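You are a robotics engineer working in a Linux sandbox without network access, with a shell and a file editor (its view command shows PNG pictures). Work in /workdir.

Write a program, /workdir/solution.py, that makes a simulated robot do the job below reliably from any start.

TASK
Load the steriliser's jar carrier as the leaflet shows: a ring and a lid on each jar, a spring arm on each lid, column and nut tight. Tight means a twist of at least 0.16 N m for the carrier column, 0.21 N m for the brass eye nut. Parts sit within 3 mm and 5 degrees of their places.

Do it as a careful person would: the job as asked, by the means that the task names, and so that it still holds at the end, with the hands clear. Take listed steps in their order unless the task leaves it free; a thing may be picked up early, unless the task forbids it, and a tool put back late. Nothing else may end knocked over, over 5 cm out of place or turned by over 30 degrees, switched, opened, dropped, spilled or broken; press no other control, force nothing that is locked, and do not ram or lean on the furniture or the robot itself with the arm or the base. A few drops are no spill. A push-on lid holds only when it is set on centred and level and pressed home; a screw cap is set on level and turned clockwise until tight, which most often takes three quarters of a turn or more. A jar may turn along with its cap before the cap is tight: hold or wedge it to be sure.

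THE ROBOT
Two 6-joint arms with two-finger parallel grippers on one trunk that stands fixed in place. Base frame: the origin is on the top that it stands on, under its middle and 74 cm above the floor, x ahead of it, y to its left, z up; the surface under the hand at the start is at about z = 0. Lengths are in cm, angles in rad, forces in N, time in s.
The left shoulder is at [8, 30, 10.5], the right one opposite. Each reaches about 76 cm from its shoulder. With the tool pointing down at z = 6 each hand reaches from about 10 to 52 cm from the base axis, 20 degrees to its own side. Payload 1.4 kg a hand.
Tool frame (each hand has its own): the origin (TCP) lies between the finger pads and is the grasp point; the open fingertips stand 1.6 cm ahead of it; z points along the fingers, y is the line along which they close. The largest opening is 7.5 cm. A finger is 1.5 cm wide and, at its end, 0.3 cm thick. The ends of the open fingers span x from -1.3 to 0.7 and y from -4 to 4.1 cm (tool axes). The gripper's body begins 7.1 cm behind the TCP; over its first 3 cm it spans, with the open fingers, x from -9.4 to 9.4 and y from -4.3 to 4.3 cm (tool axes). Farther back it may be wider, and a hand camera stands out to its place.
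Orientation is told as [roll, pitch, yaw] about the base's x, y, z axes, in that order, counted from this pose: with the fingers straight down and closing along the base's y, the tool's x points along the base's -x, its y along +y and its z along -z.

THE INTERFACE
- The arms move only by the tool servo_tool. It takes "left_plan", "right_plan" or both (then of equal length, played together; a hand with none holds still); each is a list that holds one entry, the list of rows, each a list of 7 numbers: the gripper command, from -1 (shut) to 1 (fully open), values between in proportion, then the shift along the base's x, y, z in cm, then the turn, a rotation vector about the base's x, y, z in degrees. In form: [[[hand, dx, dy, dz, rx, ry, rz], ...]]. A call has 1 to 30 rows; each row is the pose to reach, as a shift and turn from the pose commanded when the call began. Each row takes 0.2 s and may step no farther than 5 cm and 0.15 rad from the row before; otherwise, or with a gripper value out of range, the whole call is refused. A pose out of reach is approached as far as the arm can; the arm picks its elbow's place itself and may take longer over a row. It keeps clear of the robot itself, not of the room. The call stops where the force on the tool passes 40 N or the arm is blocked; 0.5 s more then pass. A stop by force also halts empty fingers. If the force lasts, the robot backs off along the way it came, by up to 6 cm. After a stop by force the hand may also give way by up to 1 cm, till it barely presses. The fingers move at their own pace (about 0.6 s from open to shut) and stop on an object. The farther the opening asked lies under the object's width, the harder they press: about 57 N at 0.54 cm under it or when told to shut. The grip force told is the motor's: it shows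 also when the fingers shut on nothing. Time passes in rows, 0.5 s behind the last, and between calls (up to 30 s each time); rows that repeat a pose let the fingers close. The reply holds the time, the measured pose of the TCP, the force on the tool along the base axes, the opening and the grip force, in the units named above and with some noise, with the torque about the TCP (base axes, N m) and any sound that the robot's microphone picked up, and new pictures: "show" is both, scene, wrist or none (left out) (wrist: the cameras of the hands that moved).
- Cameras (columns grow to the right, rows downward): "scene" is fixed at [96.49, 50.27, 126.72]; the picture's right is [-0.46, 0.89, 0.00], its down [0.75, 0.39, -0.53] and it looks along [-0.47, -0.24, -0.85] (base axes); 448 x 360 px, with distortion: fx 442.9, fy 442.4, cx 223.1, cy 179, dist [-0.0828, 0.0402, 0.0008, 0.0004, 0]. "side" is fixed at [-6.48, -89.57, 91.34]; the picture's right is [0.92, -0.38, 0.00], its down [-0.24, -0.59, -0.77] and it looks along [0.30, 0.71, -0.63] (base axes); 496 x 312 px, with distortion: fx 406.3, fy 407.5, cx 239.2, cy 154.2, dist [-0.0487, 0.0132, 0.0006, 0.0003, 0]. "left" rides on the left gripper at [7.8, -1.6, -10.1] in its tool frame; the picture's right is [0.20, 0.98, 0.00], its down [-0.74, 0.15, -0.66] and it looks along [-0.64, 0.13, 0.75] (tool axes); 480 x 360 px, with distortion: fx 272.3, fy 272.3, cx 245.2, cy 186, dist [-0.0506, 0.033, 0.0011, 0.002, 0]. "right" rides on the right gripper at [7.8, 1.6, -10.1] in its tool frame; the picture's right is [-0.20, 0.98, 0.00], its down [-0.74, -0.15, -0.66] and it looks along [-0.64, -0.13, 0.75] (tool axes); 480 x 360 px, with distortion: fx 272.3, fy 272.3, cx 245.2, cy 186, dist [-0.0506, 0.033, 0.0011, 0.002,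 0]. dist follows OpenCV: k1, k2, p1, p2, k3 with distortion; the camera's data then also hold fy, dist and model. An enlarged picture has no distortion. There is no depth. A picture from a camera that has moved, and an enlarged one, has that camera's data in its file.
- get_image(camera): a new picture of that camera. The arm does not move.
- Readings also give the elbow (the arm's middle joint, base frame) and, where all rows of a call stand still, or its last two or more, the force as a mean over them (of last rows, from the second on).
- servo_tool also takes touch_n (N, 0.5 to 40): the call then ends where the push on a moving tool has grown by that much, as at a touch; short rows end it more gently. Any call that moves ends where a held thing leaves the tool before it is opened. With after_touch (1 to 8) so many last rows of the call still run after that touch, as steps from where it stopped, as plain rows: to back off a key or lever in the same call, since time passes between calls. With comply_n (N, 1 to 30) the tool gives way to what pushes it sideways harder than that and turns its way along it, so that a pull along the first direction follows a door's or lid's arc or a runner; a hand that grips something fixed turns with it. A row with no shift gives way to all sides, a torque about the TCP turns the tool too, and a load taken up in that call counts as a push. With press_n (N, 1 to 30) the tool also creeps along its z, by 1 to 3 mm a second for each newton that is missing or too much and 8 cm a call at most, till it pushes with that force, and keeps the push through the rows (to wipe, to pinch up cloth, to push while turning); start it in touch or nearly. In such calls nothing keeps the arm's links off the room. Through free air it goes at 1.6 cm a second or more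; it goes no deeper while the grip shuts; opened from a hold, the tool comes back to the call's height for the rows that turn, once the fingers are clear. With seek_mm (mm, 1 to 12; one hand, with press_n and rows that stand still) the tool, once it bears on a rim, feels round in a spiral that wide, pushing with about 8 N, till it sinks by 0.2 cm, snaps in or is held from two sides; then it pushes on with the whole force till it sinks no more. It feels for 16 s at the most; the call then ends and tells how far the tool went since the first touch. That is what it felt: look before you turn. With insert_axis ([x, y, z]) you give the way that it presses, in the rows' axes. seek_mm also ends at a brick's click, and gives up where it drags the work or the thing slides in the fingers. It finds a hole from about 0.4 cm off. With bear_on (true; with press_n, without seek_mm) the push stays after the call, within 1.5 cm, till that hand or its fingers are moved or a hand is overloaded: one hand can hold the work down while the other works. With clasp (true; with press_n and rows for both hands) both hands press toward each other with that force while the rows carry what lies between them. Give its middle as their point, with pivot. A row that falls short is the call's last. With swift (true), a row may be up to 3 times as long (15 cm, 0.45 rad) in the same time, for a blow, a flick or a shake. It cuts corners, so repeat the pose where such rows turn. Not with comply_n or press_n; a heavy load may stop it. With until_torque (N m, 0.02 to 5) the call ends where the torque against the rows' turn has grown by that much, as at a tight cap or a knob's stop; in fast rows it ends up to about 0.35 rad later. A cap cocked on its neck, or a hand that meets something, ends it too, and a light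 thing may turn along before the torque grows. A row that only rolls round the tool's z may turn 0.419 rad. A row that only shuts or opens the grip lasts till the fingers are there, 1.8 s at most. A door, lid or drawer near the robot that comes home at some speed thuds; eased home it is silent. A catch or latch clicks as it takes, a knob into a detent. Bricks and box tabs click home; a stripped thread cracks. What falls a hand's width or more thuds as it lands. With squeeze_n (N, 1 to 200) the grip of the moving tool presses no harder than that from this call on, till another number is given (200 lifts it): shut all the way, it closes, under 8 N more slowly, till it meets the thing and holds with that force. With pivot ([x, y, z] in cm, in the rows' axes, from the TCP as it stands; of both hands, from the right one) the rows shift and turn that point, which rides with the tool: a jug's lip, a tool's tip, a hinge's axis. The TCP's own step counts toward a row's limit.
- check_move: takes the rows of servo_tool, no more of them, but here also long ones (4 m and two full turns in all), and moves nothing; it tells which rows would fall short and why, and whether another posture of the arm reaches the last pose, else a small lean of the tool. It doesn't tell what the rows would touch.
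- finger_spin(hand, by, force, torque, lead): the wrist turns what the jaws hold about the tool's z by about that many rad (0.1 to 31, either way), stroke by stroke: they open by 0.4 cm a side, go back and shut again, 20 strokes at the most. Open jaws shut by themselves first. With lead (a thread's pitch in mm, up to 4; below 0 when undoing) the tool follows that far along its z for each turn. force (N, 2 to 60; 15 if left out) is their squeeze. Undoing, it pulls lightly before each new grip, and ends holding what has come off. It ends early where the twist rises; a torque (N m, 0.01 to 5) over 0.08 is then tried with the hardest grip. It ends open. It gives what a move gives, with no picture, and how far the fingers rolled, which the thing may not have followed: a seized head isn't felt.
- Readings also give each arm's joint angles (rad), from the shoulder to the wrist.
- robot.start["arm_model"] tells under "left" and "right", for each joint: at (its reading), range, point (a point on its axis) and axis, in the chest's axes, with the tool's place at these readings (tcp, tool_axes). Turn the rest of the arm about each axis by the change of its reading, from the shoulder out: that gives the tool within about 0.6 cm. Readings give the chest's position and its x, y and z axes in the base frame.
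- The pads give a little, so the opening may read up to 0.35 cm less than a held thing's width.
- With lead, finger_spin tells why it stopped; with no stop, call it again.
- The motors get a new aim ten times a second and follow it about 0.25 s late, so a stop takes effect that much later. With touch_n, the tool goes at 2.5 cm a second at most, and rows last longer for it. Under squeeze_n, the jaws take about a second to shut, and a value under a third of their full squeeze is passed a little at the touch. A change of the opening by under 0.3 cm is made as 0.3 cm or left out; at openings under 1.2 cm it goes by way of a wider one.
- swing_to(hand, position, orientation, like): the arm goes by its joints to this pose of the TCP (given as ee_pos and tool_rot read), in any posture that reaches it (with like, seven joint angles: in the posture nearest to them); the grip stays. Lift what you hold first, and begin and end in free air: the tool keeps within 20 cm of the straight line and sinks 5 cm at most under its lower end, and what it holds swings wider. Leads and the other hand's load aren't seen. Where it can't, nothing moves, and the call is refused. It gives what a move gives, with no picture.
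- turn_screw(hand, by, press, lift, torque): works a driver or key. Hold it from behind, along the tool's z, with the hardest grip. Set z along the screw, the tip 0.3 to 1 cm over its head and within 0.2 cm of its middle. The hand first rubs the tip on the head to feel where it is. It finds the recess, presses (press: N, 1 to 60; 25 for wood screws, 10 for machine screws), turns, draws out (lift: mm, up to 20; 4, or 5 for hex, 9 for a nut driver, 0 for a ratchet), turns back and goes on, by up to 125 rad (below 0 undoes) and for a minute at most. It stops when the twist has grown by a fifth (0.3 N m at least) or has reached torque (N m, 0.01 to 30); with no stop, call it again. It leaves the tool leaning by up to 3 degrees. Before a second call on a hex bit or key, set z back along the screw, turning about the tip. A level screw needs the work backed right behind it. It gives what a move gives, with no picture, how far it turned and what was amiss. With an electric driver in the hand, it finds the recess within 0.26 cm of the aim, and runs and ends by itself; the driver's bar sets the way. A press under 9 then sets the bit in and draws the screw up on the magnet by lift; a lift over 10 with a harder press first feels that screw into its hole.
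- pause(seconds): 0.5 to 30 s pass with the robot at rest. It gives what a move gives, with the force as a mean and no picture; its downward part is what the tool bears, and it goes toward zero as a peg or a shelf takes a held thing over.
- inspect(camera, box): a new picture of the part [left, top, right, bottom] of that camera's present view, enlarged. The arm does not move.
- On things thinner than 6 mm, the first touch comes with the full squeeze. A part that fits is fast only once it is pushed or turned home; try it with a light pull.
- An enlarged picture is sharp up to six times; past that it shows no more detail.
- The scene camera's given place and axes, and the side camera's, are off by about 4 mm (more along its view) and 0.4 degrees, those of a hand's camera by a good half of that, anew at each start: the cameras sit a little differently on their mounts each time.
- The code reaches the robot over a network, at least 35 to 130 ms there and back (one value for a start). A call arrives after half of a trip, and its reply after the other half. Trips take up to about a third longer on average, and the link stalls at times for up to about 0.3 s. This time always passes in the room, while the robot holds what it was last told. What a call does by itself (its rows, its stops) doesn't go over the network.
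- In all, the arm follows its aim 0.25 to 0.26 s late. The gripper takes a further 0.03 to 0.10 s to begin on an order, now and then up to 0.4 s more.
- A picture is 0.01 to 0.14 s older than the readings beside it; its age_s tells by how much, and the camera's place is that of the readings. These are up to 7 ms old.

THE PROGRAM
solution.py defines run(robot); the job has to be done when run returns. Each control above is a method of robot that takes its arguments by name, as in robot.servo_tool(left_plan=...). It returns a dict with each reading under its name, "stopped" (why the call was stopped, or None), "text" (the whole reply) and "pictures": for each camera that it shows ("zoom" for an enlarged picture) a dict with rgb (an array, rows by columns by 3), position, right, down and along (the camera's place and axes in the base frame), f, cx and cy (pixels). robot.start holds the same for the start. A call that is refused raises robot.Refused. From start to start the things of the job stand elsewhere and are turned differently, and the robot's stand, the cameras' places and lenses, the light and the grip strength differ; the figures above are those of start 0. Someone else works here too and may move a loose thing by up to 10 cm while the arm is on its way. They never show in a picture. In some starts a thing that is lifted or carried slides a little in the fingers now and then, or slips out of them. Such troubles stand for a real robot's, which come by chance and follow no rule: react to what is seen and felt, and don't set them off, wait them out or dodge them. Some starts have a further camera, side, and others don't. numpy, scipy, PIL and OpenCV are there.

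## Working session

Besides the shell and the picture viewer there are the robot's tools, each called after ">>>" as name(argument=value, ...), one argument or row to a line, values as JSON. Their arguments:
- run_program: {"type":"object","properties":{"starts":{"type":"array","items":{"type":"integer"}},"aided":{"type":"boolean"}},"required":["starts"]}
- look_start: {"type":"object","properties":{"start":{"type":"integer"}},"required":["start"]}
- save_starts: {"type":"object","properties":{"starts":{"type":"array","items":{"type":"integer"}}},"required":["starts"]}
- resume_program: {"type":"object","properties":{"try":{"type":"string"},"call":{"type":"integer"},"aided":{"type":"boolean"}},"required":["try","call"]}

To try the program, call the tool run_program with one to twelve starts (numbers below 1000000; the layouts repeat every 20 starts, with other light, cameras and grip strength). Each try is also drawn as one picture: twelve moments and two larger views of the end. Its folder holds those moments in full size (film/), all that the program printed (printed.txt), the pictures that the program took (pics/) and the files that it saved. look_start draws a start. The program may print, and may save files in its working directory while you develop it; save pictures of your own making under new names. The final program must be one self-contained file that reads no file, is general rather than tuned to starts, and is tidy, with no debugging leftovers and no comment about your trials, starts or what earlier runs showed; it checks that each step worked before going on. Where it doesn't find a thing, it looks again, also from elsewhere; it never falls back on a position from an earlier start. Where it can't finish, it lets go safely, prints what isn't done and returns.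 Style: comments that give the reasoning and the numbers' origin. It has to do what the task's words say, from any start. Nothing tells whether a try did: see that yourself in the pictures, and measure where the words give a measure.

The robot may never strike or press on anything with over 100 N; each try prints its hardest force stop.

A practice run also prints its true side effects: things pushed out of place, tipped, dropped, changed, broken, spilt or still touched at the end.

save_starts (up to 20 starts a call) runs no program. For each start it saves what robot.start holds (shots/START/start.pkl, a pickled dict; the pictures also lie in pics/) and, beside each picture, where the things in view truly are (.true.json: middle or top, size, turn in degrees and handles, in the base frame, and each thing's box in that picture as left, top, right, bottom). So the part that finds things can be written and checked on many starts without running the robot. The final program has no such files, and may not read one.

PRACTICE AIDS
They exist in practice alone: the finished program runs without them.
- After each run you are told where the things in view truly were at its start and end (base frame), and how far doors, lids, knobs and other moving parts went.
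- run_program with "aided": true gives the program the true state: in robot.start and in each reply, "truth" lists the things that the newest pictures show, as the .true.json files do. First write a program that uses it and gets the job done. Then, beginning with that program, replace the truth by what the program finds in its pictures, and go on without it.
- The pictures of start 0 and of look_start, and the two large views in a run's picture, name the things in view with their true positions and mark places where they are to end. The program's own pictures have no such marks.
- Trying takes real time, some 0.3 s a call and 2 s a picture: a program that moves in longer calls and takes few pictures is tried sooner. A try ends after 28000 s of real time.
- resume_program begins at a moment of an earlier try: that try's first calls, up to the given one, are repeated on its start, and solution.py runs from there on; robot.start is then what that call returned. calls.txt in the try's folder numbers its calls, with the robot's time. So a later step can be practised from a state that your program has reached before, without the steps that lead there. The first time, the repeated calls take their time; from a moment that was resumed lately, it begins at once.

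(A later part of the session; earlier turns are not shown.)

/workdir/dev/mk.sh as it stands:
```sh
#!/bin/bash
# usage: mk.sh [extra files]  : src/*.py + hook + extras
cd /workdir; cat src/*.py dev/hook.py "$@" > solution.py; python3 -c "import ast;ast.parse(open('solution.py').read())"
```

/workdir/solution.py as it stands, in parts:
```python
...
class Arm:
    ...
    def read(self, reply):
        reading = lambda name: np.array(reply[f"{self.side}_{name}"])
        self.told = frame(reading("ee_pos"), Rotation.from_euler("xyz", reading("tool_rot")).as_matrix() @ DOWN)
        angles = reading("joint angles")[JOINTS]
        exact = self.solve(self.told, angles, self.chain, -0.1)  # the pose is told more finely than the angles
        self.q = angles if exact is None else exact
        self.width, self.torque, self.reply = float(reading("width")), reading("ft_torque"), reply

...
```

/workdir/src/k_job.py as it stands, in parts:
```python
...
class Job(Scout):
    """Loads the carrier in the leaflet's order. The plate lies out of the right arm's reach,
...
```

>>> resume_program(
  try="067_start188",
  call=523,
  aided=true,
)

```text
start 188: the program ran to its end; ended at 1101 s after 34 calls; force stops 0; side effects: none; picture: runs/068_start188/film.png
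truly, at the start (base frame, cm): round carrier base middle [29.8, 23.0, 1.0], turned 8.0 degrees; small cherry jar middle [14.9, 69.0, 3.5], turned 68.0 degrees; rubber jar ring middle [26.8, 4.0, 1.8], turned -90.0 degrees; glass jar lid middle [35.3, -3.5, 1.5], turned 11.0 degrees; small cherry jar middle [23.8, 42.3, 4.3], turned -116.0 degrees; rubber jar ring middle [26.8, -5.5, 1.8], turned -90.0 degrees; glass jar lid middle [40.8, -18.7, 1.5], turned -172.0 degrees; small cherry jar middle [35.8, 65.5, 4.3], turned -90.0 degrees; rubber jar ring middle [26.8, -15.0, 1.8], turned -90.0 degrees; glass jar lid middle [47.4, 6.3, 1.5], turned -2.0 degrees; small cherry jar middle [47.3, 67.9, 4.3], turned 167.0 degrees; rubber jar ring middle [35.8, 4.0, 1.8], turned -90.0 degrees; glass jar lid middle [44.8, -5.5, 1.5], turned -90.0 degrees; four-armed lid spring middle [40.8, 46.1, 1.5], turned 70.0 degrees; carrier column middle [18.5, 53.8, 1.4], turned -135.0 degrees; brass eye nut middle [42.6, -11.9, 2.2], turned 155.0 degrees
truly, at the end (base frame, cm): round carrier base middle [29.9, 23.0, 1.0], turned 8.0 degrees; small cherry jar middle [33.8, 28.2, 4.3], turned -106.0 degrees; rubber jar ring middle [35.1, 19.1, 7.0], turned 2.0 degrees; glass jar lid middle [35.3, -3.5, 1.5], turned 11.0 degrees; small cherry jar middle [35.1, 19.1, 4.3], turned 75.0 degrees; rubber jar ring middle [26.0, 17.8, 7.0], turned 34.0 degrees; glass jar lid middle [40.8, -18.7, 1.5], turned -173.0 degrees; small cherry jar middle [26.1, 17.9, 4.3], turned 158.0 degrees; rubber jar ring middle [24.8, 26.8, 7.0], turned 133.0 degrees; glass jar lid middle [47.4, 6.3, 1.5], turned -2.0 degrees; small cherry jar middle [24.8, 26.9, 4.3], turned 35.0 degrees; rubber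 jar ring middle [33.8, 28.2, 7.0], turned 176.0 degrees; glass jar lid middle [44.8, -5.5, 1.5], turned -90.0 degrees; four-armed lid spring middle [40.8, 46.1, 1.5], turned 70.0 degrees; carrier column middle [29.9, 23.0, 6.1], turned 173.0 degrees; brass eye nut middle [42.4, -11.8, 2.2], turned 155.0 degrees
not done dev stop
```

>>> resume_program(
  try="067_start196",
  call=681,
  aided=true,
)

```text
start 196: the program crashed; ended at 1924 s after 299 calls; force stops 0; side effects: none; picture: runs/069_start196/film.png
truly, at the start (base frame, cm): round carrier base middle [31.1, 23.6, 1.0], turned -100.0 degrees; small cherry jar middle [20.2, 63.5, 3.9], turned 22.0 degrees; rubber jar ring middle [26.9, 5.3, 1.8], turned -91.0 degrees; glass jar lid middle [35.7, -4.4, 1.5], turned -91.0 degrees; small cherry jar middle [21.7, 42.8, 4.1], turned -20.0 degrees; rubber jar ring middle [26.7, -4.2, 1.8], turned -91.0 degrees; glass jar lid middle [39.5, -12.3, 1.5], turned 174.0 degrees; small cherry jar middle [32.4, 67.0, 4.3], turned 90.0 degrees; rubber jar ring middle [26.6, -13.7, 1.8], turned -91.0 degrees; glass jar lid middle [44.9, 4.9, 1.5], turned -91.0 degrees; small cherry jar middle [48.5, 66.8, 4.3], turned -51.0 degrees; rubber jar ring middle [35.9, 5.1, 1.8], turned -91.0 degrees; glass jar lid middle [48.6, -7.2, 1.5], turned 134.0 degrees; four-armed lid spring middle [38.0, 52.1, 1.5], turned 93.0 degrees; carrier column middle [15.9, 52.9, 1.4], turned -40.0 degrees; brass eye nut middle [54.9, -17.9, 1.1], turned -130.0 degrees
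truly, at the end (base frame, cm): round carrier base middle [31.1, 23.7, 1.0], turned -100.0 degrees; small cherry jar middle [36.2, 27.3, 4.3], turned -68.0 degrees; rubber jar ring middle [34.8, 18.4, 6.9], turned -79.0 degrees; glass jar lid middle [34.6, 18.4, 7.7], turned -89.0 degrees; small cherry jar middle [34.7, 18.4, 4.3], turned 15.0 degrees; rubber jar ring middle [25.8, 20.1, 6.9], turned -153.0 degrees; glass jar lid middle [25.7, 20.0, 7.7], turned -120.0 degrees; small cherry jar middle [25.8, 20.1, 4.3], turned -10.0 degrees; rubber jar ring middle [27.4, 28.9, 6.9], turned 12.0 degrees; glass jar lid middle [36.2, 27.2, 7.7], turned -82.0 degrees; small cherry jar middle [27.4, 28.9, 4.3], turned -158.0 degrees; rubber jar ring middle [36.2, 27.3, 6.9], turned 135.0 degrees; glass jar lid middle [27.3, 28.9, 7.7], turned 95.0 degrees; four-armed lid spring middle [31.0, 23.6, 9.1], turned -54.0 degrees; carrier column middle [31.1, 23.7, 6.1], turned -150.0 degrees; brass eye nut middle [31.1, 23.7, 12.0], turned 111.0 degrees
Traceback (most recent call last):
  File "solution.py", line 2525, in run
    try: job.load(); print('loaded')
         ~~~~~~~~^^
  File "solution.py", line 2317, in load
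    if not any(self.still_holds(seat) for _ in range(3)):
           ~~~^^^^^^^^^^^^^^^^^^^^^^^^^^^^^^^^^^^^^^^^^^
  File "solution.py", line 2317, in <genexpr>
    if not any(self.still_holds(seat) for _ in range(3)):
               ~~~~~~~~~~~~~~~~^^^^^^
  File "solution.py", line 2420, in g
    try: r=f(s,*a,**k)
           ~^^^^^^^^^^
  File "solution.py", line 2289, in still_holds
    self.look_down(arm, part)
    ~~~~~~~~~~~~~~^^^^^^^^^^^
  File "solution.py", line 1653, in look_down
    sharpness = np.array([arm.sharpness(tool, part.range) for tool in tools])
                                              ^^^^^^^^^^
AttributeError: 'NoneType' object has no attribute 'range'
```

```bash
cd /workdir; grep -v "   edge" runs/068_start188/log.txt | cut -c1-170 | head -30; grep -v "   edge" runs/069_start196/log.txt | cut -c1-170 | head -70
```

```text
#0 v0 (np.float64(0.24123105625599384), '/workdir/runs/067_start188/state_0523.pkl')
#523 v0 FILL 9 ring t=1045.4
#523 v0  take left ring [ 24.97 -15.61   1.77] lean 0 tool z [-0. -0. -1.]
#526 v1    see ring  True 0.87 moved [0.14 0.01 0.25] 0.4deg tilt 0.6 err [ 0.1  -0.11  0.21] true tilt 0
#529 v2    see ring  True 0.87 moved [-0.07 -0.09  0.05] 0.0deg tilt 0.6 err [ 0.03 -0.2   0.27] true tilt 0
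#535 v2     shut w 0.58 gf 13.8 miss [ 0.11 -0.1   0.73] F [ 0.  -0.5  0.5] [-0.2 -0.9  0.2] dt 2.0
#537 v3    see ring held True 0.87 moved [-0.08 -0.    0.01] 2.3deg tilt 3.3 err [ 0.1  -0.1   0.24] true tilt 3
#537 v3   took True w 0.58 [-0.03  0.05  0.13]
#537 v3  put ring
#541 v4    plate True [-0.07  0.17 -0.05] 0.3deg 0.67
#542 v5    under [ 0.04  0.05 -0.03] 0.44 err [-0.02  0.   -0.04] true tilt 0
#543 v6    see ring held True 0.79 moved [-0.    0.08 -0.01] 0.3deg tilt 14.7 err [-0.04  0.03 -0.02] true tilt 15
#549 v6   lowered None [ 0.12 -0.01  0.56] [-0.6 -0.3  0.1]
#553 v7    plate True [ 0.01 -0.05  0.01] -0.2deg 0.68
#554 v8    see ring  True 0.73 moved [ 0.07 -0.07  0.03] 0.1deg tilt 0.1 err [ 0.05  0.02 -0.07] true tilt 0
#554 v8  check ring True off [ 0.04 -0.05  0.01] [-0.07 -0.01  0.  ]
#0 v0 (np.float64(0.31732050807564294), '/workdir/runs/067_start196/state_0681.pkl')
#681 v0 FILL 15 eye nut t=1293.8
#681 v0  take right eye nut [ 53.77 -17.92   1.01] lean 135 tool z [ 0.32 -0.21 -0.92]
#686 v1    see eye nut  True 0.52 moved [-0.03 -0.    0.16] 0.5deg tilt 112.9 err [-0.06 -0.02  0.07] true tilt 113
#688 v2    see eye nut  True 0.51 moved [-0.03 -0.05  0.02] 0.1deg tilt 112.9 err [-0.09 -0.07  0.09] true tilt 113
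#693 v2     shut w 2.67 gf 28.9 miss [-0.04 -0.04 -0.44] F [1.8 1.2 0.8] [-3.  -0.8  0.1] dt 2.1
#695 v3    see eye nut held True 0.53 moved [-0.08 -0.08  0.03] 0.7deg tilt 112.4 err [-0.01 -0.09  0.09] true tilt 112
#695 v3   took True w 2.67 [-0.1  -0.1  -0.31]
#695 v3  set down eye nut
#697 v4    see eye nut held True 0.43 moved [-0.    0.71 -0.1 ] 1.1deg tilt 89.5 err [-0.03  0.42 -0.16] true tilt 90
#699 v5    see eye nut held True 0.42 moved [-0.03 -0.   -0.03] 0.8deg tilt 90.4 err [-0.11  0.41 -0.15] true tilt 90
#706 v6    see eye nut  True 0.45 moved [ 0.03 -0.42  0.02] 0.4deg tilt 90.6 err [-0.13  0.08 -0.16] true tilt 90
#706 v6  take left eye nut [16.86 -7.08  1.24] lean 45 tool z [ 0.14 -0.7  -0.7 ]
#712 v7    see eye nut  True 0.54 moved [ 0.11 -0.06  0.25] 0.9deg tilt 90.0 err [-0.01  0.02  0.09] true tilt 90
#714 v8    see eye nut  True 0.57 moved [-0.09  0.   -0.02] 0.2deg tilt 90.0 err [-0.1   0.02  0.07] true tilt 90
#717 v8     shut w 2.67 gf 29.4 miss [-0.05  0.08 -0.01] F [-0.6  0.4 -0.2] [-1.  -0.2 -0.6] dt 2.1
#719 v9    see eye nut held True 0.57 moved [-0.07 -0.09 -0.05] 0.3deg tilt 89.9 err [-0.14 -0.13  0.18] true tilt 90
#719 v9   took True w 2.67 [-0.07 -0.07  0.15]
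#719 v9  set down eye nut
#722 v10    see eye nut held True 0.61 moved [-0.08 -0.1   0.03] 0.2deg tilt 12.5 err [ 0.38 -0.13  0.21] true tilt 13
#729 v11    see eye nut  True 0.61 moved [0.04 0.03 0.06] 0.0deg tilt 0.0 err [ 0.22 -0.05  0.06] true tilt 0
#729 v11  take left eye nut [44.04 34.03  2.26] lean 10 tool z [-0.   -0.17 -0.98]
#733 v12    see eye nut  True 0.65 moved [-0.11  0.03  0.01] 0.4deg tilt 0.4 err [ 0.11 -0.03  0.07] true tilt 0
#735 v13    see eye nut  True 0.65 moved [ 0.06  0.12 -0.05] 0.3deg tilt 0.6 err [0.17 0.1  0.02] true tilt 0
#738 v13     shut w 2.67 gf 28.2 miss [ 0.01 -0.06  0.04] F [-0.6  0.9  1.5] [ 0.6 -0.1  0.1] dt 2.2
#740 v14    see eye nut held True 0.63 moved [-0.02 -0.1  -0.02] 0.6deg tilt 0.8 err [ 0.2  -0.03  0.04] true tilt 1
#740 v14   took True w 2.67 [-0.01 -0.04  0.07]
#740 v14  put eye nut
#743 v15    plate True [-0.01 -0.08 -0.05] 0.0deg 0.73
#744 v16    under [-0.01  0.02 -0.01] 0.79 
#745 v17    see eye nut held True 0.62 moved [-0.06 -0.06 -0.03] 0.5deg tilt 0.7 err [ 0.09  0.01 -0.06] true tilt 1
#752 v17   lowered None [-0.    0.06  0.35] [ 0.2 -1.7  1.1]
#756 v18    plate True [0.01 0.11 0.02] 0.0deg 0.54
#757 v19    see eye nut  True 0.62 moved [0.08 0.09 0.23] 0.5deg tilt 0.5 err [ 0.19  0.02 -0.2 ] true tilt 0
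#757 v19  check eye nut True off [ 0.06 -0.03 -0.09] [-0.18  0.43 -0.  ]
#761 v20    plate True [-0.04 -0.07 -0.01] -0.2deg 0.59
#765 v20     shut w 2.74 gf 16.0 miss [0.03 0.05 0.06] F [-0.2 -1.6 -0.7] [-1.1 -1.1 -0.3] dt 3.3
#774 v20   stroke 18 False [0.07 0.06 0.02 0.03 0.04 0.04 0.04 0.08 0.06] [(-100.0, 1.0), (-54.0, 9.1), (-150.0, 6.1), (149.0, 12.3)]
#779 v21    plate True [-0.01 -0.    0.04] 0.0deg 0.54
#781 v21     shut w 2.74 gf 13.8 miss [0.04 0.04 0.1 ] F [ 0.5 -0.7 -0.7] [ 2.  -1.1 -0.4] dt 3.3
#790 v21   stroke 18 False [0.04 0.01 0.04 0.05 0.09 0.02 0.11 0.06 0.08] [(-100.0, 1.0), (-54.0, 9.1), (-150.0, 6.1), (-20.0, 12.3)]
#795 v22    plate True [-0.01 -0.01 -0.04] -0.0deg 0.51
#801 v22     shut w 2.76 gf 16.0 miss [ 0.03  0.04 -0.09] F [-0.1  0.   0.2] [0.2 0.2 0.5] dt 3.2
#810 v22   stroke 18 False [0.06 0.03 0.08 0.05 0.02 0.03 0.03 0.05 0.05] [(-100.0, 1.0), (-54.0, 9.1), (-150.0, 6.1), (172.0, 12.2)]
#815 v23    plate True [0.02 0.02 0.02] 0.0deg 0.52
#817 v23     shut w 2.69 gf 16.5 miss [0.04 0.04 0.1 ] F [-0.1 -0.5 -0.2] [ 0.1 -0.3  0.4] dt 3.3
#826 v23   stroke 18 False [0.05 0.04 0.06 0.07 0.   0.05 0.   0.06 0.06] [(-100.0, 1.0), (-54.0, 9.1), (-150.0, 6.1), (1.0, 12.1)]
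#831 v24    plate True [0.   0.05 0.  ] 0.2deg 0.56
#833 v24     shut w 2.74 gf 14.9 miss [0.04 0.04 0.02] F [ 1.5 -0.5  0.9] [-1.3  0.3 -0.2] dt 3.3
#842 v24   stroke 18 False [0.04 0.   0.07 0.06 0.04 0.07 0.03 0.03 0.04] [(-100.0, 1.0), (-54.0, 9.1), (-150.0, 6.1), (-168.0, 12.1)]
#847 v25    plate True [-0.01 -0.04 -0.02] -0.2deg 0.53
#849 v25     shut w 2.74 gf 11.9 miss [ 0.03  0.06 -0.01] F [-0.1  0.5 -1.1] [-0.5 -0.7  0.2] dt 3.4
#858 v25   stroke 18 False [0.05 0.04 0.03 0.06 0.02 0.04 0.   0.09 0.07] [(-100.0, 1.0), (-54.0, 9.1), (-150.0, 6.1), (25.0, 12.0)]
#863 v26    plate True [ 0.02  0.06 -0.01] 0.2deg 0.52
#868 v26     shut w 2.72 gf 10.1 miss [ 0.03 -0.01  0.01] F [ 0.1 -0.3 -1.1] [0.  1.3 1.2] dt 3.4
#877 v26   stroke 18 False [0.06 0.03 0.07 0.04 0.06 0.1  0.08 0.13 0.13] [(-100.0, 1.0), (-54.0, 9.1), (-150.0, 6.1), (-146.0, 12.0)]
#882 v27    plate True [-0.02 -0.06  0.02] -0.2deg 0.53
#885 v27     shut w 2.74 gf 13.9 miss [-0.01 -0.03  0.04] F [-1.   0.5 -1.5] [-0.9 -0.5  0.6] dt 3.4
#888 v27   stroke 18 True [0.07 0.11 0.18] [(-100.0, 1.0), (-54.0, 9.1), (-150.0, 6.1), (-157.0, 12.0)]
#892 v28    plate True [ 0.01 -0.01  0.01] 0.0deg 0.56
#894 v28     shut w 2.66 gf 46.0 miss [-0.01 -0.11 -0.1 ] F [-0.6 -0.6 -0.7] [-0.2  0.2  0. ] dt 2.1
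#897 v29    plate True [-0.01  0.11 -0.15] -0.3deg 0.57
#900 v30    plate True [ 0.02 -0.01 -0.01] 0.0deg 0.64
#903 v31    plate True [ 0.02 -0.04 -0.02] 0.1deg 0.72
#906 v32    plate True [0.01 0.02 0.  ] -0.1deg 0.71
#909 v33    plate True [ 0.01 -0.03 -0.02] -0.1deg 0.78
#912 v34    plate True [0.03 0.02 0.01] 0.0deg 0.75
#915 v35    plate True [ 0.   -0.07 -0.01] -0.0deg 0.74
#918 v36    plate True [0.02 0.   0.04] -0.0deg 0.74
#918 v36   tighten False [0.08 0.12 0.14 0.16 0.21 0.18 0.22 0.24] [ 2.3 -0.2 13.9] [(-100.0, 1.0), (-54.0, 9.1), (-150.0, 6.1), (150.0, 12.0)]
```

```bash
cd /workdir; cat > dev/inj2.py <<'E'
_sd=Job.set_down; _bg=Job.best_goal; BLOCK=[0,0]
def set_down(s,arm,goals):
    BLOCK[1]+=1; BLOCK[0]=BLOCK[1] in (1,)
    try: _sd(s,arm,goals)
    finally: BLOCK[0]=0
def best_goal(s,*a,**k): return (np.inf,None) if BLOCK[0] else _bg(s,*a,**k)
Job.set_down=set_down; Job.best_goal=best_goal
def screw(s,seat): raise RuntimeError('dev stop')
Job.screw=screw
E
bash dev/mk.sh dev/trace.py dev/inj2.py; cat src/a_geo.py | head -60; awk 'length>120' src/*.py
```

```text
"""Loads the steriliser's jar carrier in the leaflet's order: column, jars, rings, lids, spring, eye nut.

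The parts have to be placed to about a millimetre, but the readings are off by several. So both arms
first calibrate themselves on the grid of holes in the carrier's plate, and every move allows for the
joints' friction. Parts are found by colour and shape in the hands' cameras and then fitted, edge by
edge, in enlarged pictures: before each grip, in the fingers, over the seat and after letting go.
Whatever turns out to have been moved or to have slipped is searched for and taken up again.

Lengths are in cm, angles in rad, forces in N; poses are 4 x 4 matrices in the base frame.
"""
import itertools

import cv2
import numpy as np
from scipy.optimize import least_squares
from scipy.sparse.csgraph import dijkstra
from scipy.spatial import cKDTree
from scipy.spatial.transform import Rotation

X, Y, Z = np.eye(3)
DEG = np.pi / 180
DOWN = np.diag([-1.0, 1.0, -1.0])  # the tool's axes at roll = pitch = yaw = 0
inverse = np.linalg.inv


class Failed(Exception):
    """A step could not be done; the text says which."""


class Lost(Failed):
    """A part is not where it was thought to be: it was moved, or it slipped from the fingers."""

    def __init__(self, part):
        super().__init__(f"the {part.name} is not where it was")
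        self.part = part


# ---------------------------------------------------------------- geometry

def norm(v):
    return np.linalg.norm(v, axis=-1)


def unit(v):
    return v / np.maximum(norm(v), 1e-12)[..., None]


def cross(a, b):
    return a[..., [1, 2, 0]] * b[..., [2, 0, 1]] - a[..., [2, 0, 1]] * b[..., [1, 2, 0]]


def flat(v):
    return v * [1, 1, 0]


def heading(angle):
    return np.array([np.cos(angle), np.sin(angle), 0.0])


def bearing(v):
```

>>> run_program(
  starts=[300,309],
  aided=true,
)

```text
start 300: the program ran to its end; ended at 564 s after 245 calls; force stops 0; side effects: none; picture: runs/070_start300/film.png
truly, at the start (base frame, cm): round carrier base middle [27.9, 13.1, 1.0], turned 77.0 degrees; small cherry jar middle [20.1, 56.4, 3.9], turned -41.0 degrees; rubber jar ring middle [26.7, -6.1, 1.8], turned -90.0 degrees; glass jar lid middle [35.7, -15.6, 1.5], turned -90.0 degrees; small cherry jar middle [17.1, 42.7, 3.5], turned 117.0 degrees; rubber jar ring middle [26.7, -15.6, 1.8], turned -90.0 degrees; glass jar lid middle [50.5, -25.0, 1.2], turned -89.0 degrees; small cherry jar middle [35.8, 55.5, 4.3], turned -90.0 degrees; rubber jar ring middle [26.6, -25.1, 1.8], turned -90.0 degrees; glass jar lid middle [46.4, -1.7, 1.5], turned 88.0 degrees; small cherry jar middle [48.8, 56.9, 4.3], turned -153.0 degrees; rubber jar ring middle [35.7, -6.1, 1.8], turned -90.0 degrees; glass jar lid middle [49.6, -11.2, 1.4], turned -107.0 degrees; four-armed lid spring middle [40.3, 40.0, 2.5], turned -45.0 degrees; carrier column middle [17.7, 32.4, 1.4], turned 100.0 degrees; brass eye nut middle [36.6, -21.4, 2.2], turned 161.0 degrees
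truly, at the end (base frame, cm): round carrier base middle [27.9, 13.1, 1.0], turned 77.0 degrees; small cherry jar middle [20.1, 56.4, 3.9], turned -41.0 degrees; rubber jar ring middle [26.7, -6.1, 1.8], turned -90.0 degrees; glass jar lid middle [35.7, -15.6, 1.5], turned -90.0 degrees; small cherry jar middle [17.1, 42.7, 3.5], turned 117.0 degrees; rubber jar ring middle [26.7, -15.6, 1.8], turned -90.0 degrees; glass jar lid middle [50.5, -25.0, 1.2], turned -89.0 degrees; small cherry jar middle [35.8, 55.5, 4.3], turned -90.0 degrees; rubber jar ring middle [26.6, -25.1, 1.8], turned -90.0 degrees; glass jar lid middle [46.4, -1.7, 1.5], turned 88.0 degrees; small cherry jar middle [48.8, 56.9, 4.3], turned -153.0 degrees; rubber jar ring middle [35.7, -6.1, 1.8], turned -90.0 degrees; glass jar lid middle [49.6, -11.2, 1.4], turned -107.0 degrees; four-armed lid spring middle [40.3, 40.0, 2.5], turned -45.0 degrees; carrier column middle [27.9, 13.1, 6.5], turned -29.0 degrees; brass eye nut middle [36.6, -21.4, 2.2], turned 161.0 degrees
the column is not where it was
the column is not where it was
CRASH Traceback (most recent call last):
  File "solution.py", line 2406, in g
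    try: step()
         ~~~~^^
  File "solution.py", line 2301, in load
    self.fill(Seat(plate, Column, PLATE_TOP * Z, Plate.height - PLATE_TOP))
    ~~~~~~~~~^^^^^^^^^^^^^^^^^^^^^^^^^^^^^^^^^^^^^^^^^^^^^^^^^^^^^^^^^^^^^^
  File "solution.py", line 2479, in fill
    save(s); log('FILL',s.step,seat.kind.name,'t=%s'%s.left.reply.get('clock')); r=_fill(s,seat); s.filled.append(r); return r
                                                                                   ~~~~~^^^^^^^^
  File "solution.py", line 2261, in fill
    self.screw(seat)
    ~~~~~~~~~~^^^^^^
  File "solution.py", line 2513, in screw
    def screw(s,seat): raise RuntimeError('dev stop')
                       ^^^^^^^^^^^^^^^^^^^^^^^^^^^^^^
RuntimeError: dev stop

Not done: dev stop
Not on the carrier: ring (4 of 4)
Not on the carrier: lid (4 of 4)
Not on the carrier: eye nut (1 of 1)
Not on the carrier: jar (4 of 4)
Not on the carrier: spring (1 of 1)

start 309: the program ran to its end; ended at 442 s after 216 calls; force stops 0; side effects: none; picture: runs/070_start309/film.png
truly, at the start (base frame, cm): round carrier base middle [28.1, 14.2, 1.0], turned 167.0 degrees; small cherry jar middle [24.9, 55.8, 4.3], turned 4.0 degrees; rubber jar ring middle [27.9, -6.0, 1.8], turned -91.0 degrees; glass jar lid middle [36.6, -15.7, 1.5], turned -91.0 degrees; small cherry jar middle [17.3, 33.1, 3.5], turned 140.0 degrees; rubber jar ring middle [27.6, -15.5, 1.8], turned -91.0 degrees; glass jar lid middle [38.9, -23.6, 1.5], turned 13.0 degrees; small cherry jar middle [35.8, 55.5, 4.3], turned -90.0 degrees; rubber jar ring middle [27.4, -25.0, 1.8], turned -91.0 degrees; glass jar lid middle [45.9, -6.4, 1.5], turned -91.0 degrees; small cherry jar middle [44.8, 55.5, 4.3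], turned -90.0 degrees; rubber jar ring middle [36.9, -6.2, 1.8], turned -91.0 degrees; glass jar lid middle [44.2, -15.4, 1.5], turned 99.0 degrees; four-armed lid spring middle [40.3, 40.0, 2.5], turned -45.0 degrees; carrier column middle [25.2, 40.7, 2.0], turned 109.0 degrees; brass eye nut middle [45.3, -33.6, 1.4], turned 98.0 degrees
truly, at the end (base frame, cm): round carrier base middle [28.1, 14.2, 1.0], turned 167.0 degrees; small cherry jar middle [24.9, 55.8, 4.3], turned 4.0 degrees; rubber jar ring middle [27.9, -6.0, 1.8], turned -91.0 degrees; glass jar lid middle [36.6, -15.7, 1.5], turned -91.0 degrees; small cherry jar middle [17.3, 33.1, 3.5], turned 140.0 degrees; rubber jar ring middle [27.6, -15.5, 1.8], turned -91.0 degrees; glass jar lid middle [38.9, -23.6, 1.5], turned 13.0 degrees; small cherry jar middle [35.8, 55.5, 4.3], turned -90.0 degrees; rubber jar ring middle [27.4, -25.0, 1.8], turned -91.0 degrees; glass jar lid middle [45.9, -6.4, 1.5], turned -91.0 degrees; small cherry jar middle [44.8, 55.5, 4.3], turned -90.0 degrees; rubber jar ring middle [36.9, -6.2, 1.8], turned -91.0 degrees; glass jar lid middle [44.2, -15.4, 1.5], turned 99.0 degrees; four-armed lid spring middle [40.3, 40.0, 2.5], turned -45.0 degrees; carrier column middle [28.1, 14.2, 6.5], turned 61.0 degrees; brass eye nut middle [45.3, -33.6, 1.4], turned 98.0 degrees
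CRASH Traceback (most recent call last):
  File "solution.py", line 2406, in g
    try: step()
         ~~~~^^
  File "solution.py", line 2301, in load
    self.fill(Seat(plate, Column, PLATE_TOP * Z, Plate.height - PLATE_TOP))
    ~~~~~~~~~^^^^^^^^^^^^^^^^^^^^^^^^^^^^^^^^^^^^^^^^^^^^^^^^^^^^^^^^^^^^^^
  File "solution.py", line 2479, in fill
    save(s); log('FILL',s.step,seat.kind.name,'t=%s'%s.left.reply.get('clock')); r=_fill(s,seat); s.filled.append(r); return r
                                                                                   ~~~~~^^^^^^^^
  File "solution.py", line 2261, in fill
    self.screw(seat)
    ~~~~~~~~~~^^^^^^
  File "solution.py", line 2513, in screw
    def screw(s,seat): raise RuntimeError('dev stop')
                       ^^^^^^^^^^^^^^^^^^^^^^^^^^^^^^
RuntimeError: dev stop

Not done: dev stop
Not on the carrier: ring (4 of 4)
Not on the carrier: lid (4 of 4)
Not on the carrier: eye nut (1 of 1)
Not on the carrier: jar (4 of 4)
Not on the carrier: spring (1 of 1)
```

```bash
cd /workdir; for r in 070_start300 070_start309; do sed -n '/FILL 1/,$p' runs/$r/log.txt | grep -v "   edge" | cut -c1-170 | head -48; echo; done
```

```text
#127 v57 FILL 1 column t=269.3
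#127 v57  take left column [17.98 32.31  1.13] lean 55 tool z [-0.09  0.61 -0.79]
#133 v58    see column  True 0.69 moved [ 0.11 -0.07  0.08] 1.7deg tilt 93.5 err [ 0.18  0.07 -0.19] true tilt 90
#136 v59    see column  True 0.67 moved [-0.01  0.01  0.01] 0.4deg tilt 93.5 err [ 0.17  0.08 -0.18] true tilt 90
#139 v59     shut w 2.46 gf 33.7 miss [-0.03  0.01 -0.01] F [-1.4  0.2 -0.2] [-1.  -0.2 -0.5] dt 2.2
#140 v59    [servo_tool stopped: stopped in row 6 (left hand): the held thing left the tool; the commanded pose is now the measured one]
#140 v59 !! follow Lost the column is not where it was
#140 v59 SEARCH column [17.69 32.54  3.94]
#153 v65   confirm column True 0.67 [17.28 31.88  1.27] moved 0.1 tilt 92.2 err [ 0.07  0.11 -0.03] true tilt 92
#153 v65  take left column [17.28 31.88  1.27] lean 55 tool z [-0.13  0.59 -0.8 ]
#156 v66    see column  True 0.75 moved [ 0.13 -0.12  0.07] 0.1deg tilt 92.2 err [ 0.2  -0.    0.04] true tilt 92
#158 v67    see column  True 0.76 moved [ 0.03  0.03 -0.01] 0.2deg tilt 92.2 err [0.23 0.03 0.03] true tilt 92
#161 v67     shut w 2.83 gf 31.9 miss [-0.01  0.01  0.05] F [-1.2  0.2  0.2] [-1.3 -0.4  0.6] dt 1.8
#163 v68    see column held True 0.67 moved [ 0.11  0.08 -0.05] 2.5deg tilt 92.3 err [ 0.18  0.04 -0.03] true tilt 92
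#163 v68   took True w 2.83 [-0.07 -0.1   0.16]
#163 v68  set down column
#165 v69    see column held True 0.73 moved [ 0.04  0.03 -0.11] 3.5deg tilt 95.6 err [ 0.2   0.11 -0.12] true tilt 92
#172 v70    see column  True 0.74 moved [-0.04 -0.11 -0.06] 0.7deg tilt 92.2 err [0.17 0.09 0.07] true tilt 92
#172 v70  take left column [17.28 31.75  1.37] lean 55 tool z [-0.17  0.58 -0.8 ]
#175 v71    see column  True 0.75 moved [ 0.03 -0.04 -0.01] 0.1deg tilt 92.2 err [0.2  0.05 0.07] true tilt 92
#177 v72    see column  True 0.76 moved [ 0.01 -0.04 -0.01] 0.1deg tilt 92.2 err [0.21 0.01 0.05] true tilt 92
#180 v72     shut w 2.83 gf 32.2 miss [ 0.04 -0.02  0.02] F [-0.8 -0.7 -0.5] [ 0.9 -0.3  0.7] dt 1.8
#181 v72    [servo_tool stopped: stopped in row 6 (left hand): the held thing left the tool; the commanded pose is now the measured one]
#181 v72 !! follow Lost the column is not where it was
#181 v72 SEARCH column [16.92 32.04  4.11]
#195 v78   confirm column True 0.67 [17.22 31.84  1.38] moved 0.0 tilt 90.2 err [ 0.02  0.17 -0.02] true tilt 90
#195 v78  take left column [17.22 31.84  1.38] lean 60 tool z [-0.18  0.47 -0.86]
#198 v79    see column  True 0.67 moved [ 0.03 -0.11  0.03] 0.2deg tilt 90.0 err [0.04 0.06 0.01] true tilt 90
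#200 v80    see column  True 0.62 moved [ 0.06 -0.    0.01] 0.2deg tilt 90.0 err [0.1  0.05 0.01] true tilt 90
#203 v80     shut w 2.66 gf 33.9 miss [0.03 0.08 0.04] F [ 0.7  0.9 -0.1] [-1.   0.8  0. ] dt 1.9
#205 v81    see column held True 0.62 moved [-0.14 -0.01 -0.06] 1.3deg tilt 89.1 err [ 0.15  0.08 -0.03] true tilt 90
#205 v81   took True w 2.66 [-0.13 -0.13  0.17]
#205 v81  set down column
#208 v82    see column held True 0.64 moved [-0.07  0.08 -0.05] 0.9deg tilt 0.2 err [0.19 0.43 0.17] true tilt 1
#215 v83    see column  True 0.65 moved [0.03 0.06 0.14] 2.2deg tilt 2.2 err [0.23 0.52 0.14] true tilt 0
#215 v83  take left column [11.03 55.06  5.44] lean 0 tool z [-0.03 -0.02 -1.  ]
#218 v84    see column  True 0.55 moved [-0.06 -0.22 -0.04] 2.0deg tilt 0.7 err [0.17 0.3  0.1 ] true tilt 0
#221 v85    see column  True 0.53 moved [-0.02  0.05  0.04] 0.0deg tilt 0.7 err [0.15 0.35 0.14] true tilt 0
#224 v85     shut w 2.8 gf 30.9 miss [0.09 0.12 0.11] F [-0.2 -0.9  1.1] [-0.1 -1.   1.6] dt 1.8
#226 v86    see column held True 0.56 moved [-0.02 -0.04  0.02] 0.5deg tilt 0.8 err [0.05 0.31 0.15] true tilt 1
#226 v86   took True w 2.8 [ 0.04 -0.07  0.08]
#226 v86  put column
#230 v87    plate True [-0.   -0.14 -0.02] -0.2deg 0.65
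#231 v88    see column held True 0.58 moved [-0.13  0.01  0.02] 0.4deg tilt 0.6 err [-0.03 -0.24 -0.01] true tilt 0
#237 v88   lowered None [-0.04  0.05  0.36] [-1.7  0.4  0.8]
#241 v89    plate True [0.04 0.1  0.  ] -0.0deg 0.74
#242 v90    see column  True 0.49 moved [0.02 0.14 0.27] 0.4deg tilt 0.4 err [ 0.02  0.01 -0.15] true tilt 0
#242 v90  check column True off [-0.02  0.04 -0.03] [-0.21  0.3  -0.  ]

#124 v57 FILL 1 column t=248.1
#124 v57  take left column [26.31 40.18  2.03] lean 90 tool z [-0.01 -0.   -1.  ]
#128 v58    see column  True 0.73 moved [ 0.01  0.27 -0.01] 0.3deg tilt 90.2 err [-0.14  0.33  0.02] true tilt 90
#131 v59    see column  True 0.72 moved [ 0.06 -0.13  0.01] 0.2deg tilt 90.2 err [-0.08  0.21  0.03] true tilt 90
#134 v59     shut w 2.82 gf 30.8 miss [-0.06 -0.03  0.09] F [-1.6 -0.8 -0.3] [-3.4 -0.4  0.3] dt 1.8
#136 v60    see column held True 0.71 moved [ 0.05  0.02 -0.04] 0.6deg tilt 89.7 err [-0.04  0.29 -0.06] true tilt 90
#136 v60   took True w 2.82 [-0.12  0.03  0.16]
#136 v60  set down column
#138 v61    see column held True 0.71 moved [-0.    0.03 -0.03] 0.1deg tilt 89.1 err [-0.07  0.34 -0.11] true tilt 90
#145 v62    see column  True 0.74 moved [-0.1  -0.05  0.01] 0.3deg tilt 89.9 err [-0.06  0.23 -0.02] true tilt 90
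#145 v62  take left column [26.4  40.25  1.98] lean 90 tool z [ 0.  0. -1.]
#148 v63    see column  True 0.73 moved [-0.02  0.01  0.02] 0.2deg tilt 90.1 err [-0.07  0.24 -0.  ] true tilt 90
#150 v64    see column  True 0.72 moved [ 0.09 -0.    0.01] 0.2deg tilt 90.1 err [0.02 0.24 0.01] true tilt 90
#153 v64     shut w 2.82 gf 30.7 miss [ 0.05  0.09 -0.04] F [0.  0.8 0.2] [1.2 0.  0.1] dt 1.8
#155 v65    see column held True 0.72 moved [-0.01 -0.04  0.  ] 0.5deg tilt 89.8 err [-0.1   0.24  0.02] true tilt 90
#155 v65   took True w 2.82 [ 0.08 -0.05  0.1 ]
#155 v65  set down column
#158 v66    see column held True 0.70 moved [-0.04 -0.14 -0.06] 0.4deg tilt 89.7 err [-0.19  0.31  0.07] true tilt 90
#165 v67    see column  True 0.68 moved [-0.03 -0.07 -0.02] 1.0deg tilt 91.1 err [-0.21  0.36  0.12] true tilt 92
#165 v67  take left column [12.46 54.78  1.42] lean 50 tool z [ 0.66  0.04 -0.75]
#169 v68    see column  True 0.55 moved [-0.09 -0.04  0.1 ] 1.0deg tilt 92.1 err [-0.3   0.31  0.22] true tilt 92
#172 v69    see column  True 0.55 moved [-0.01  0.03  0.  ] 0.0deg tilt 92.1 err [-0.31  0.34  0.22] true tilt 92
#175 v69     shut w 2.81 gf 30.3 miss [-0.02  0.12  0.09] F [ 0.3 -0.9  0.4] [-0.5 -0.3 -0.8] dt 1.8
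#177 v70    see column held True 0.56 moved [ 0.01  0.11 -0.1 ] 1.3deg tilt 92.3 err [-0.17  0.39  0.17] true tilt 92
#177 v70   took True w 2.81 [ 0.11 -0.    0.15]
#177 v70  set down column
#180 v71    see column held True 0.58 moved [ 0.07 -0.1  -0.09] 0.2deg tilt 0.6 err [-0.13  0.32  0.11] true tilt 1
#187 v72    see column  True 0.59 moved [ 0.12 -0.08  0.06] 0.9deg tilt 0.9 err [-0.25  0.3   0.06] true tilt 0
#187 v72  take left column [12.62 54.92  5.36] lean 0 tool z [-0.01  0.01 -1.  ]
#190 v73    see column  True 0.63 moved [ 0.04 -0.07 -0.12] 1.6deg tilt 1.0 err [-0.21  0.22 -0.06] true tilt 0
#192 v74    see column  True 0.65 moved [-0.1   0.05  0.03] 0.3deg tilt 1.2 err [-0.31  0.27 -0.03] true tilt 0
#195 v74     shut w 2.71 gf 30.4 miss [0.04 0.11 0.05] F [ 0.4 -0.8 -0.2] [ 0.5 -0.6 -0.5] dt 1.8
#197 v75    see column held True 0.66 moved [-0.01 -0.1   0.11] 0.9deg tilt 0.4 err [-0.29  0.34  0.15] true tilt 0
#197 v75   took True w 2.71 [-0.1   0.11 -0.07]
#197 v75  put column
#201 v76    plate True [ 0.08 -0.07 -0.04] 0.0deg 0.68
#202 v77    see column held True 0.55 moved [ 0.1  -0.14 -0.02] 1.0deg tilt 1.0 err [ 0.1  -0.08 -0.13] true tilt 1
#208 v77   lowered None [-0.01  0.03  0.3 ] [-2.1  0.3 -0.4]
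#212 v78    plate True [-0.05  0.04  0.02] -0.0deg 0.74
#213 v79    see column  True 0.53 moved [-0.06  0.09  0.22] 0.9deg tilt 0.9 err [ 0.02  0.02 -0.22] true tilt 0
#213 v79  check column True off [-0.01  0.05 -0.09] [-0.85  0.04 -0.  ]
```

```bash
cd /workdir; cp -r src bak/src15; cat src/*.py > solution.py; cp solution.py bak/final_v2.py; python3 -c "
import ast;ast.parse(open('solution.py').read())"; wc -l solution.py; grep -n "open(\|pickle\|truth" solution.py
```

```text
2342 solution.py
```

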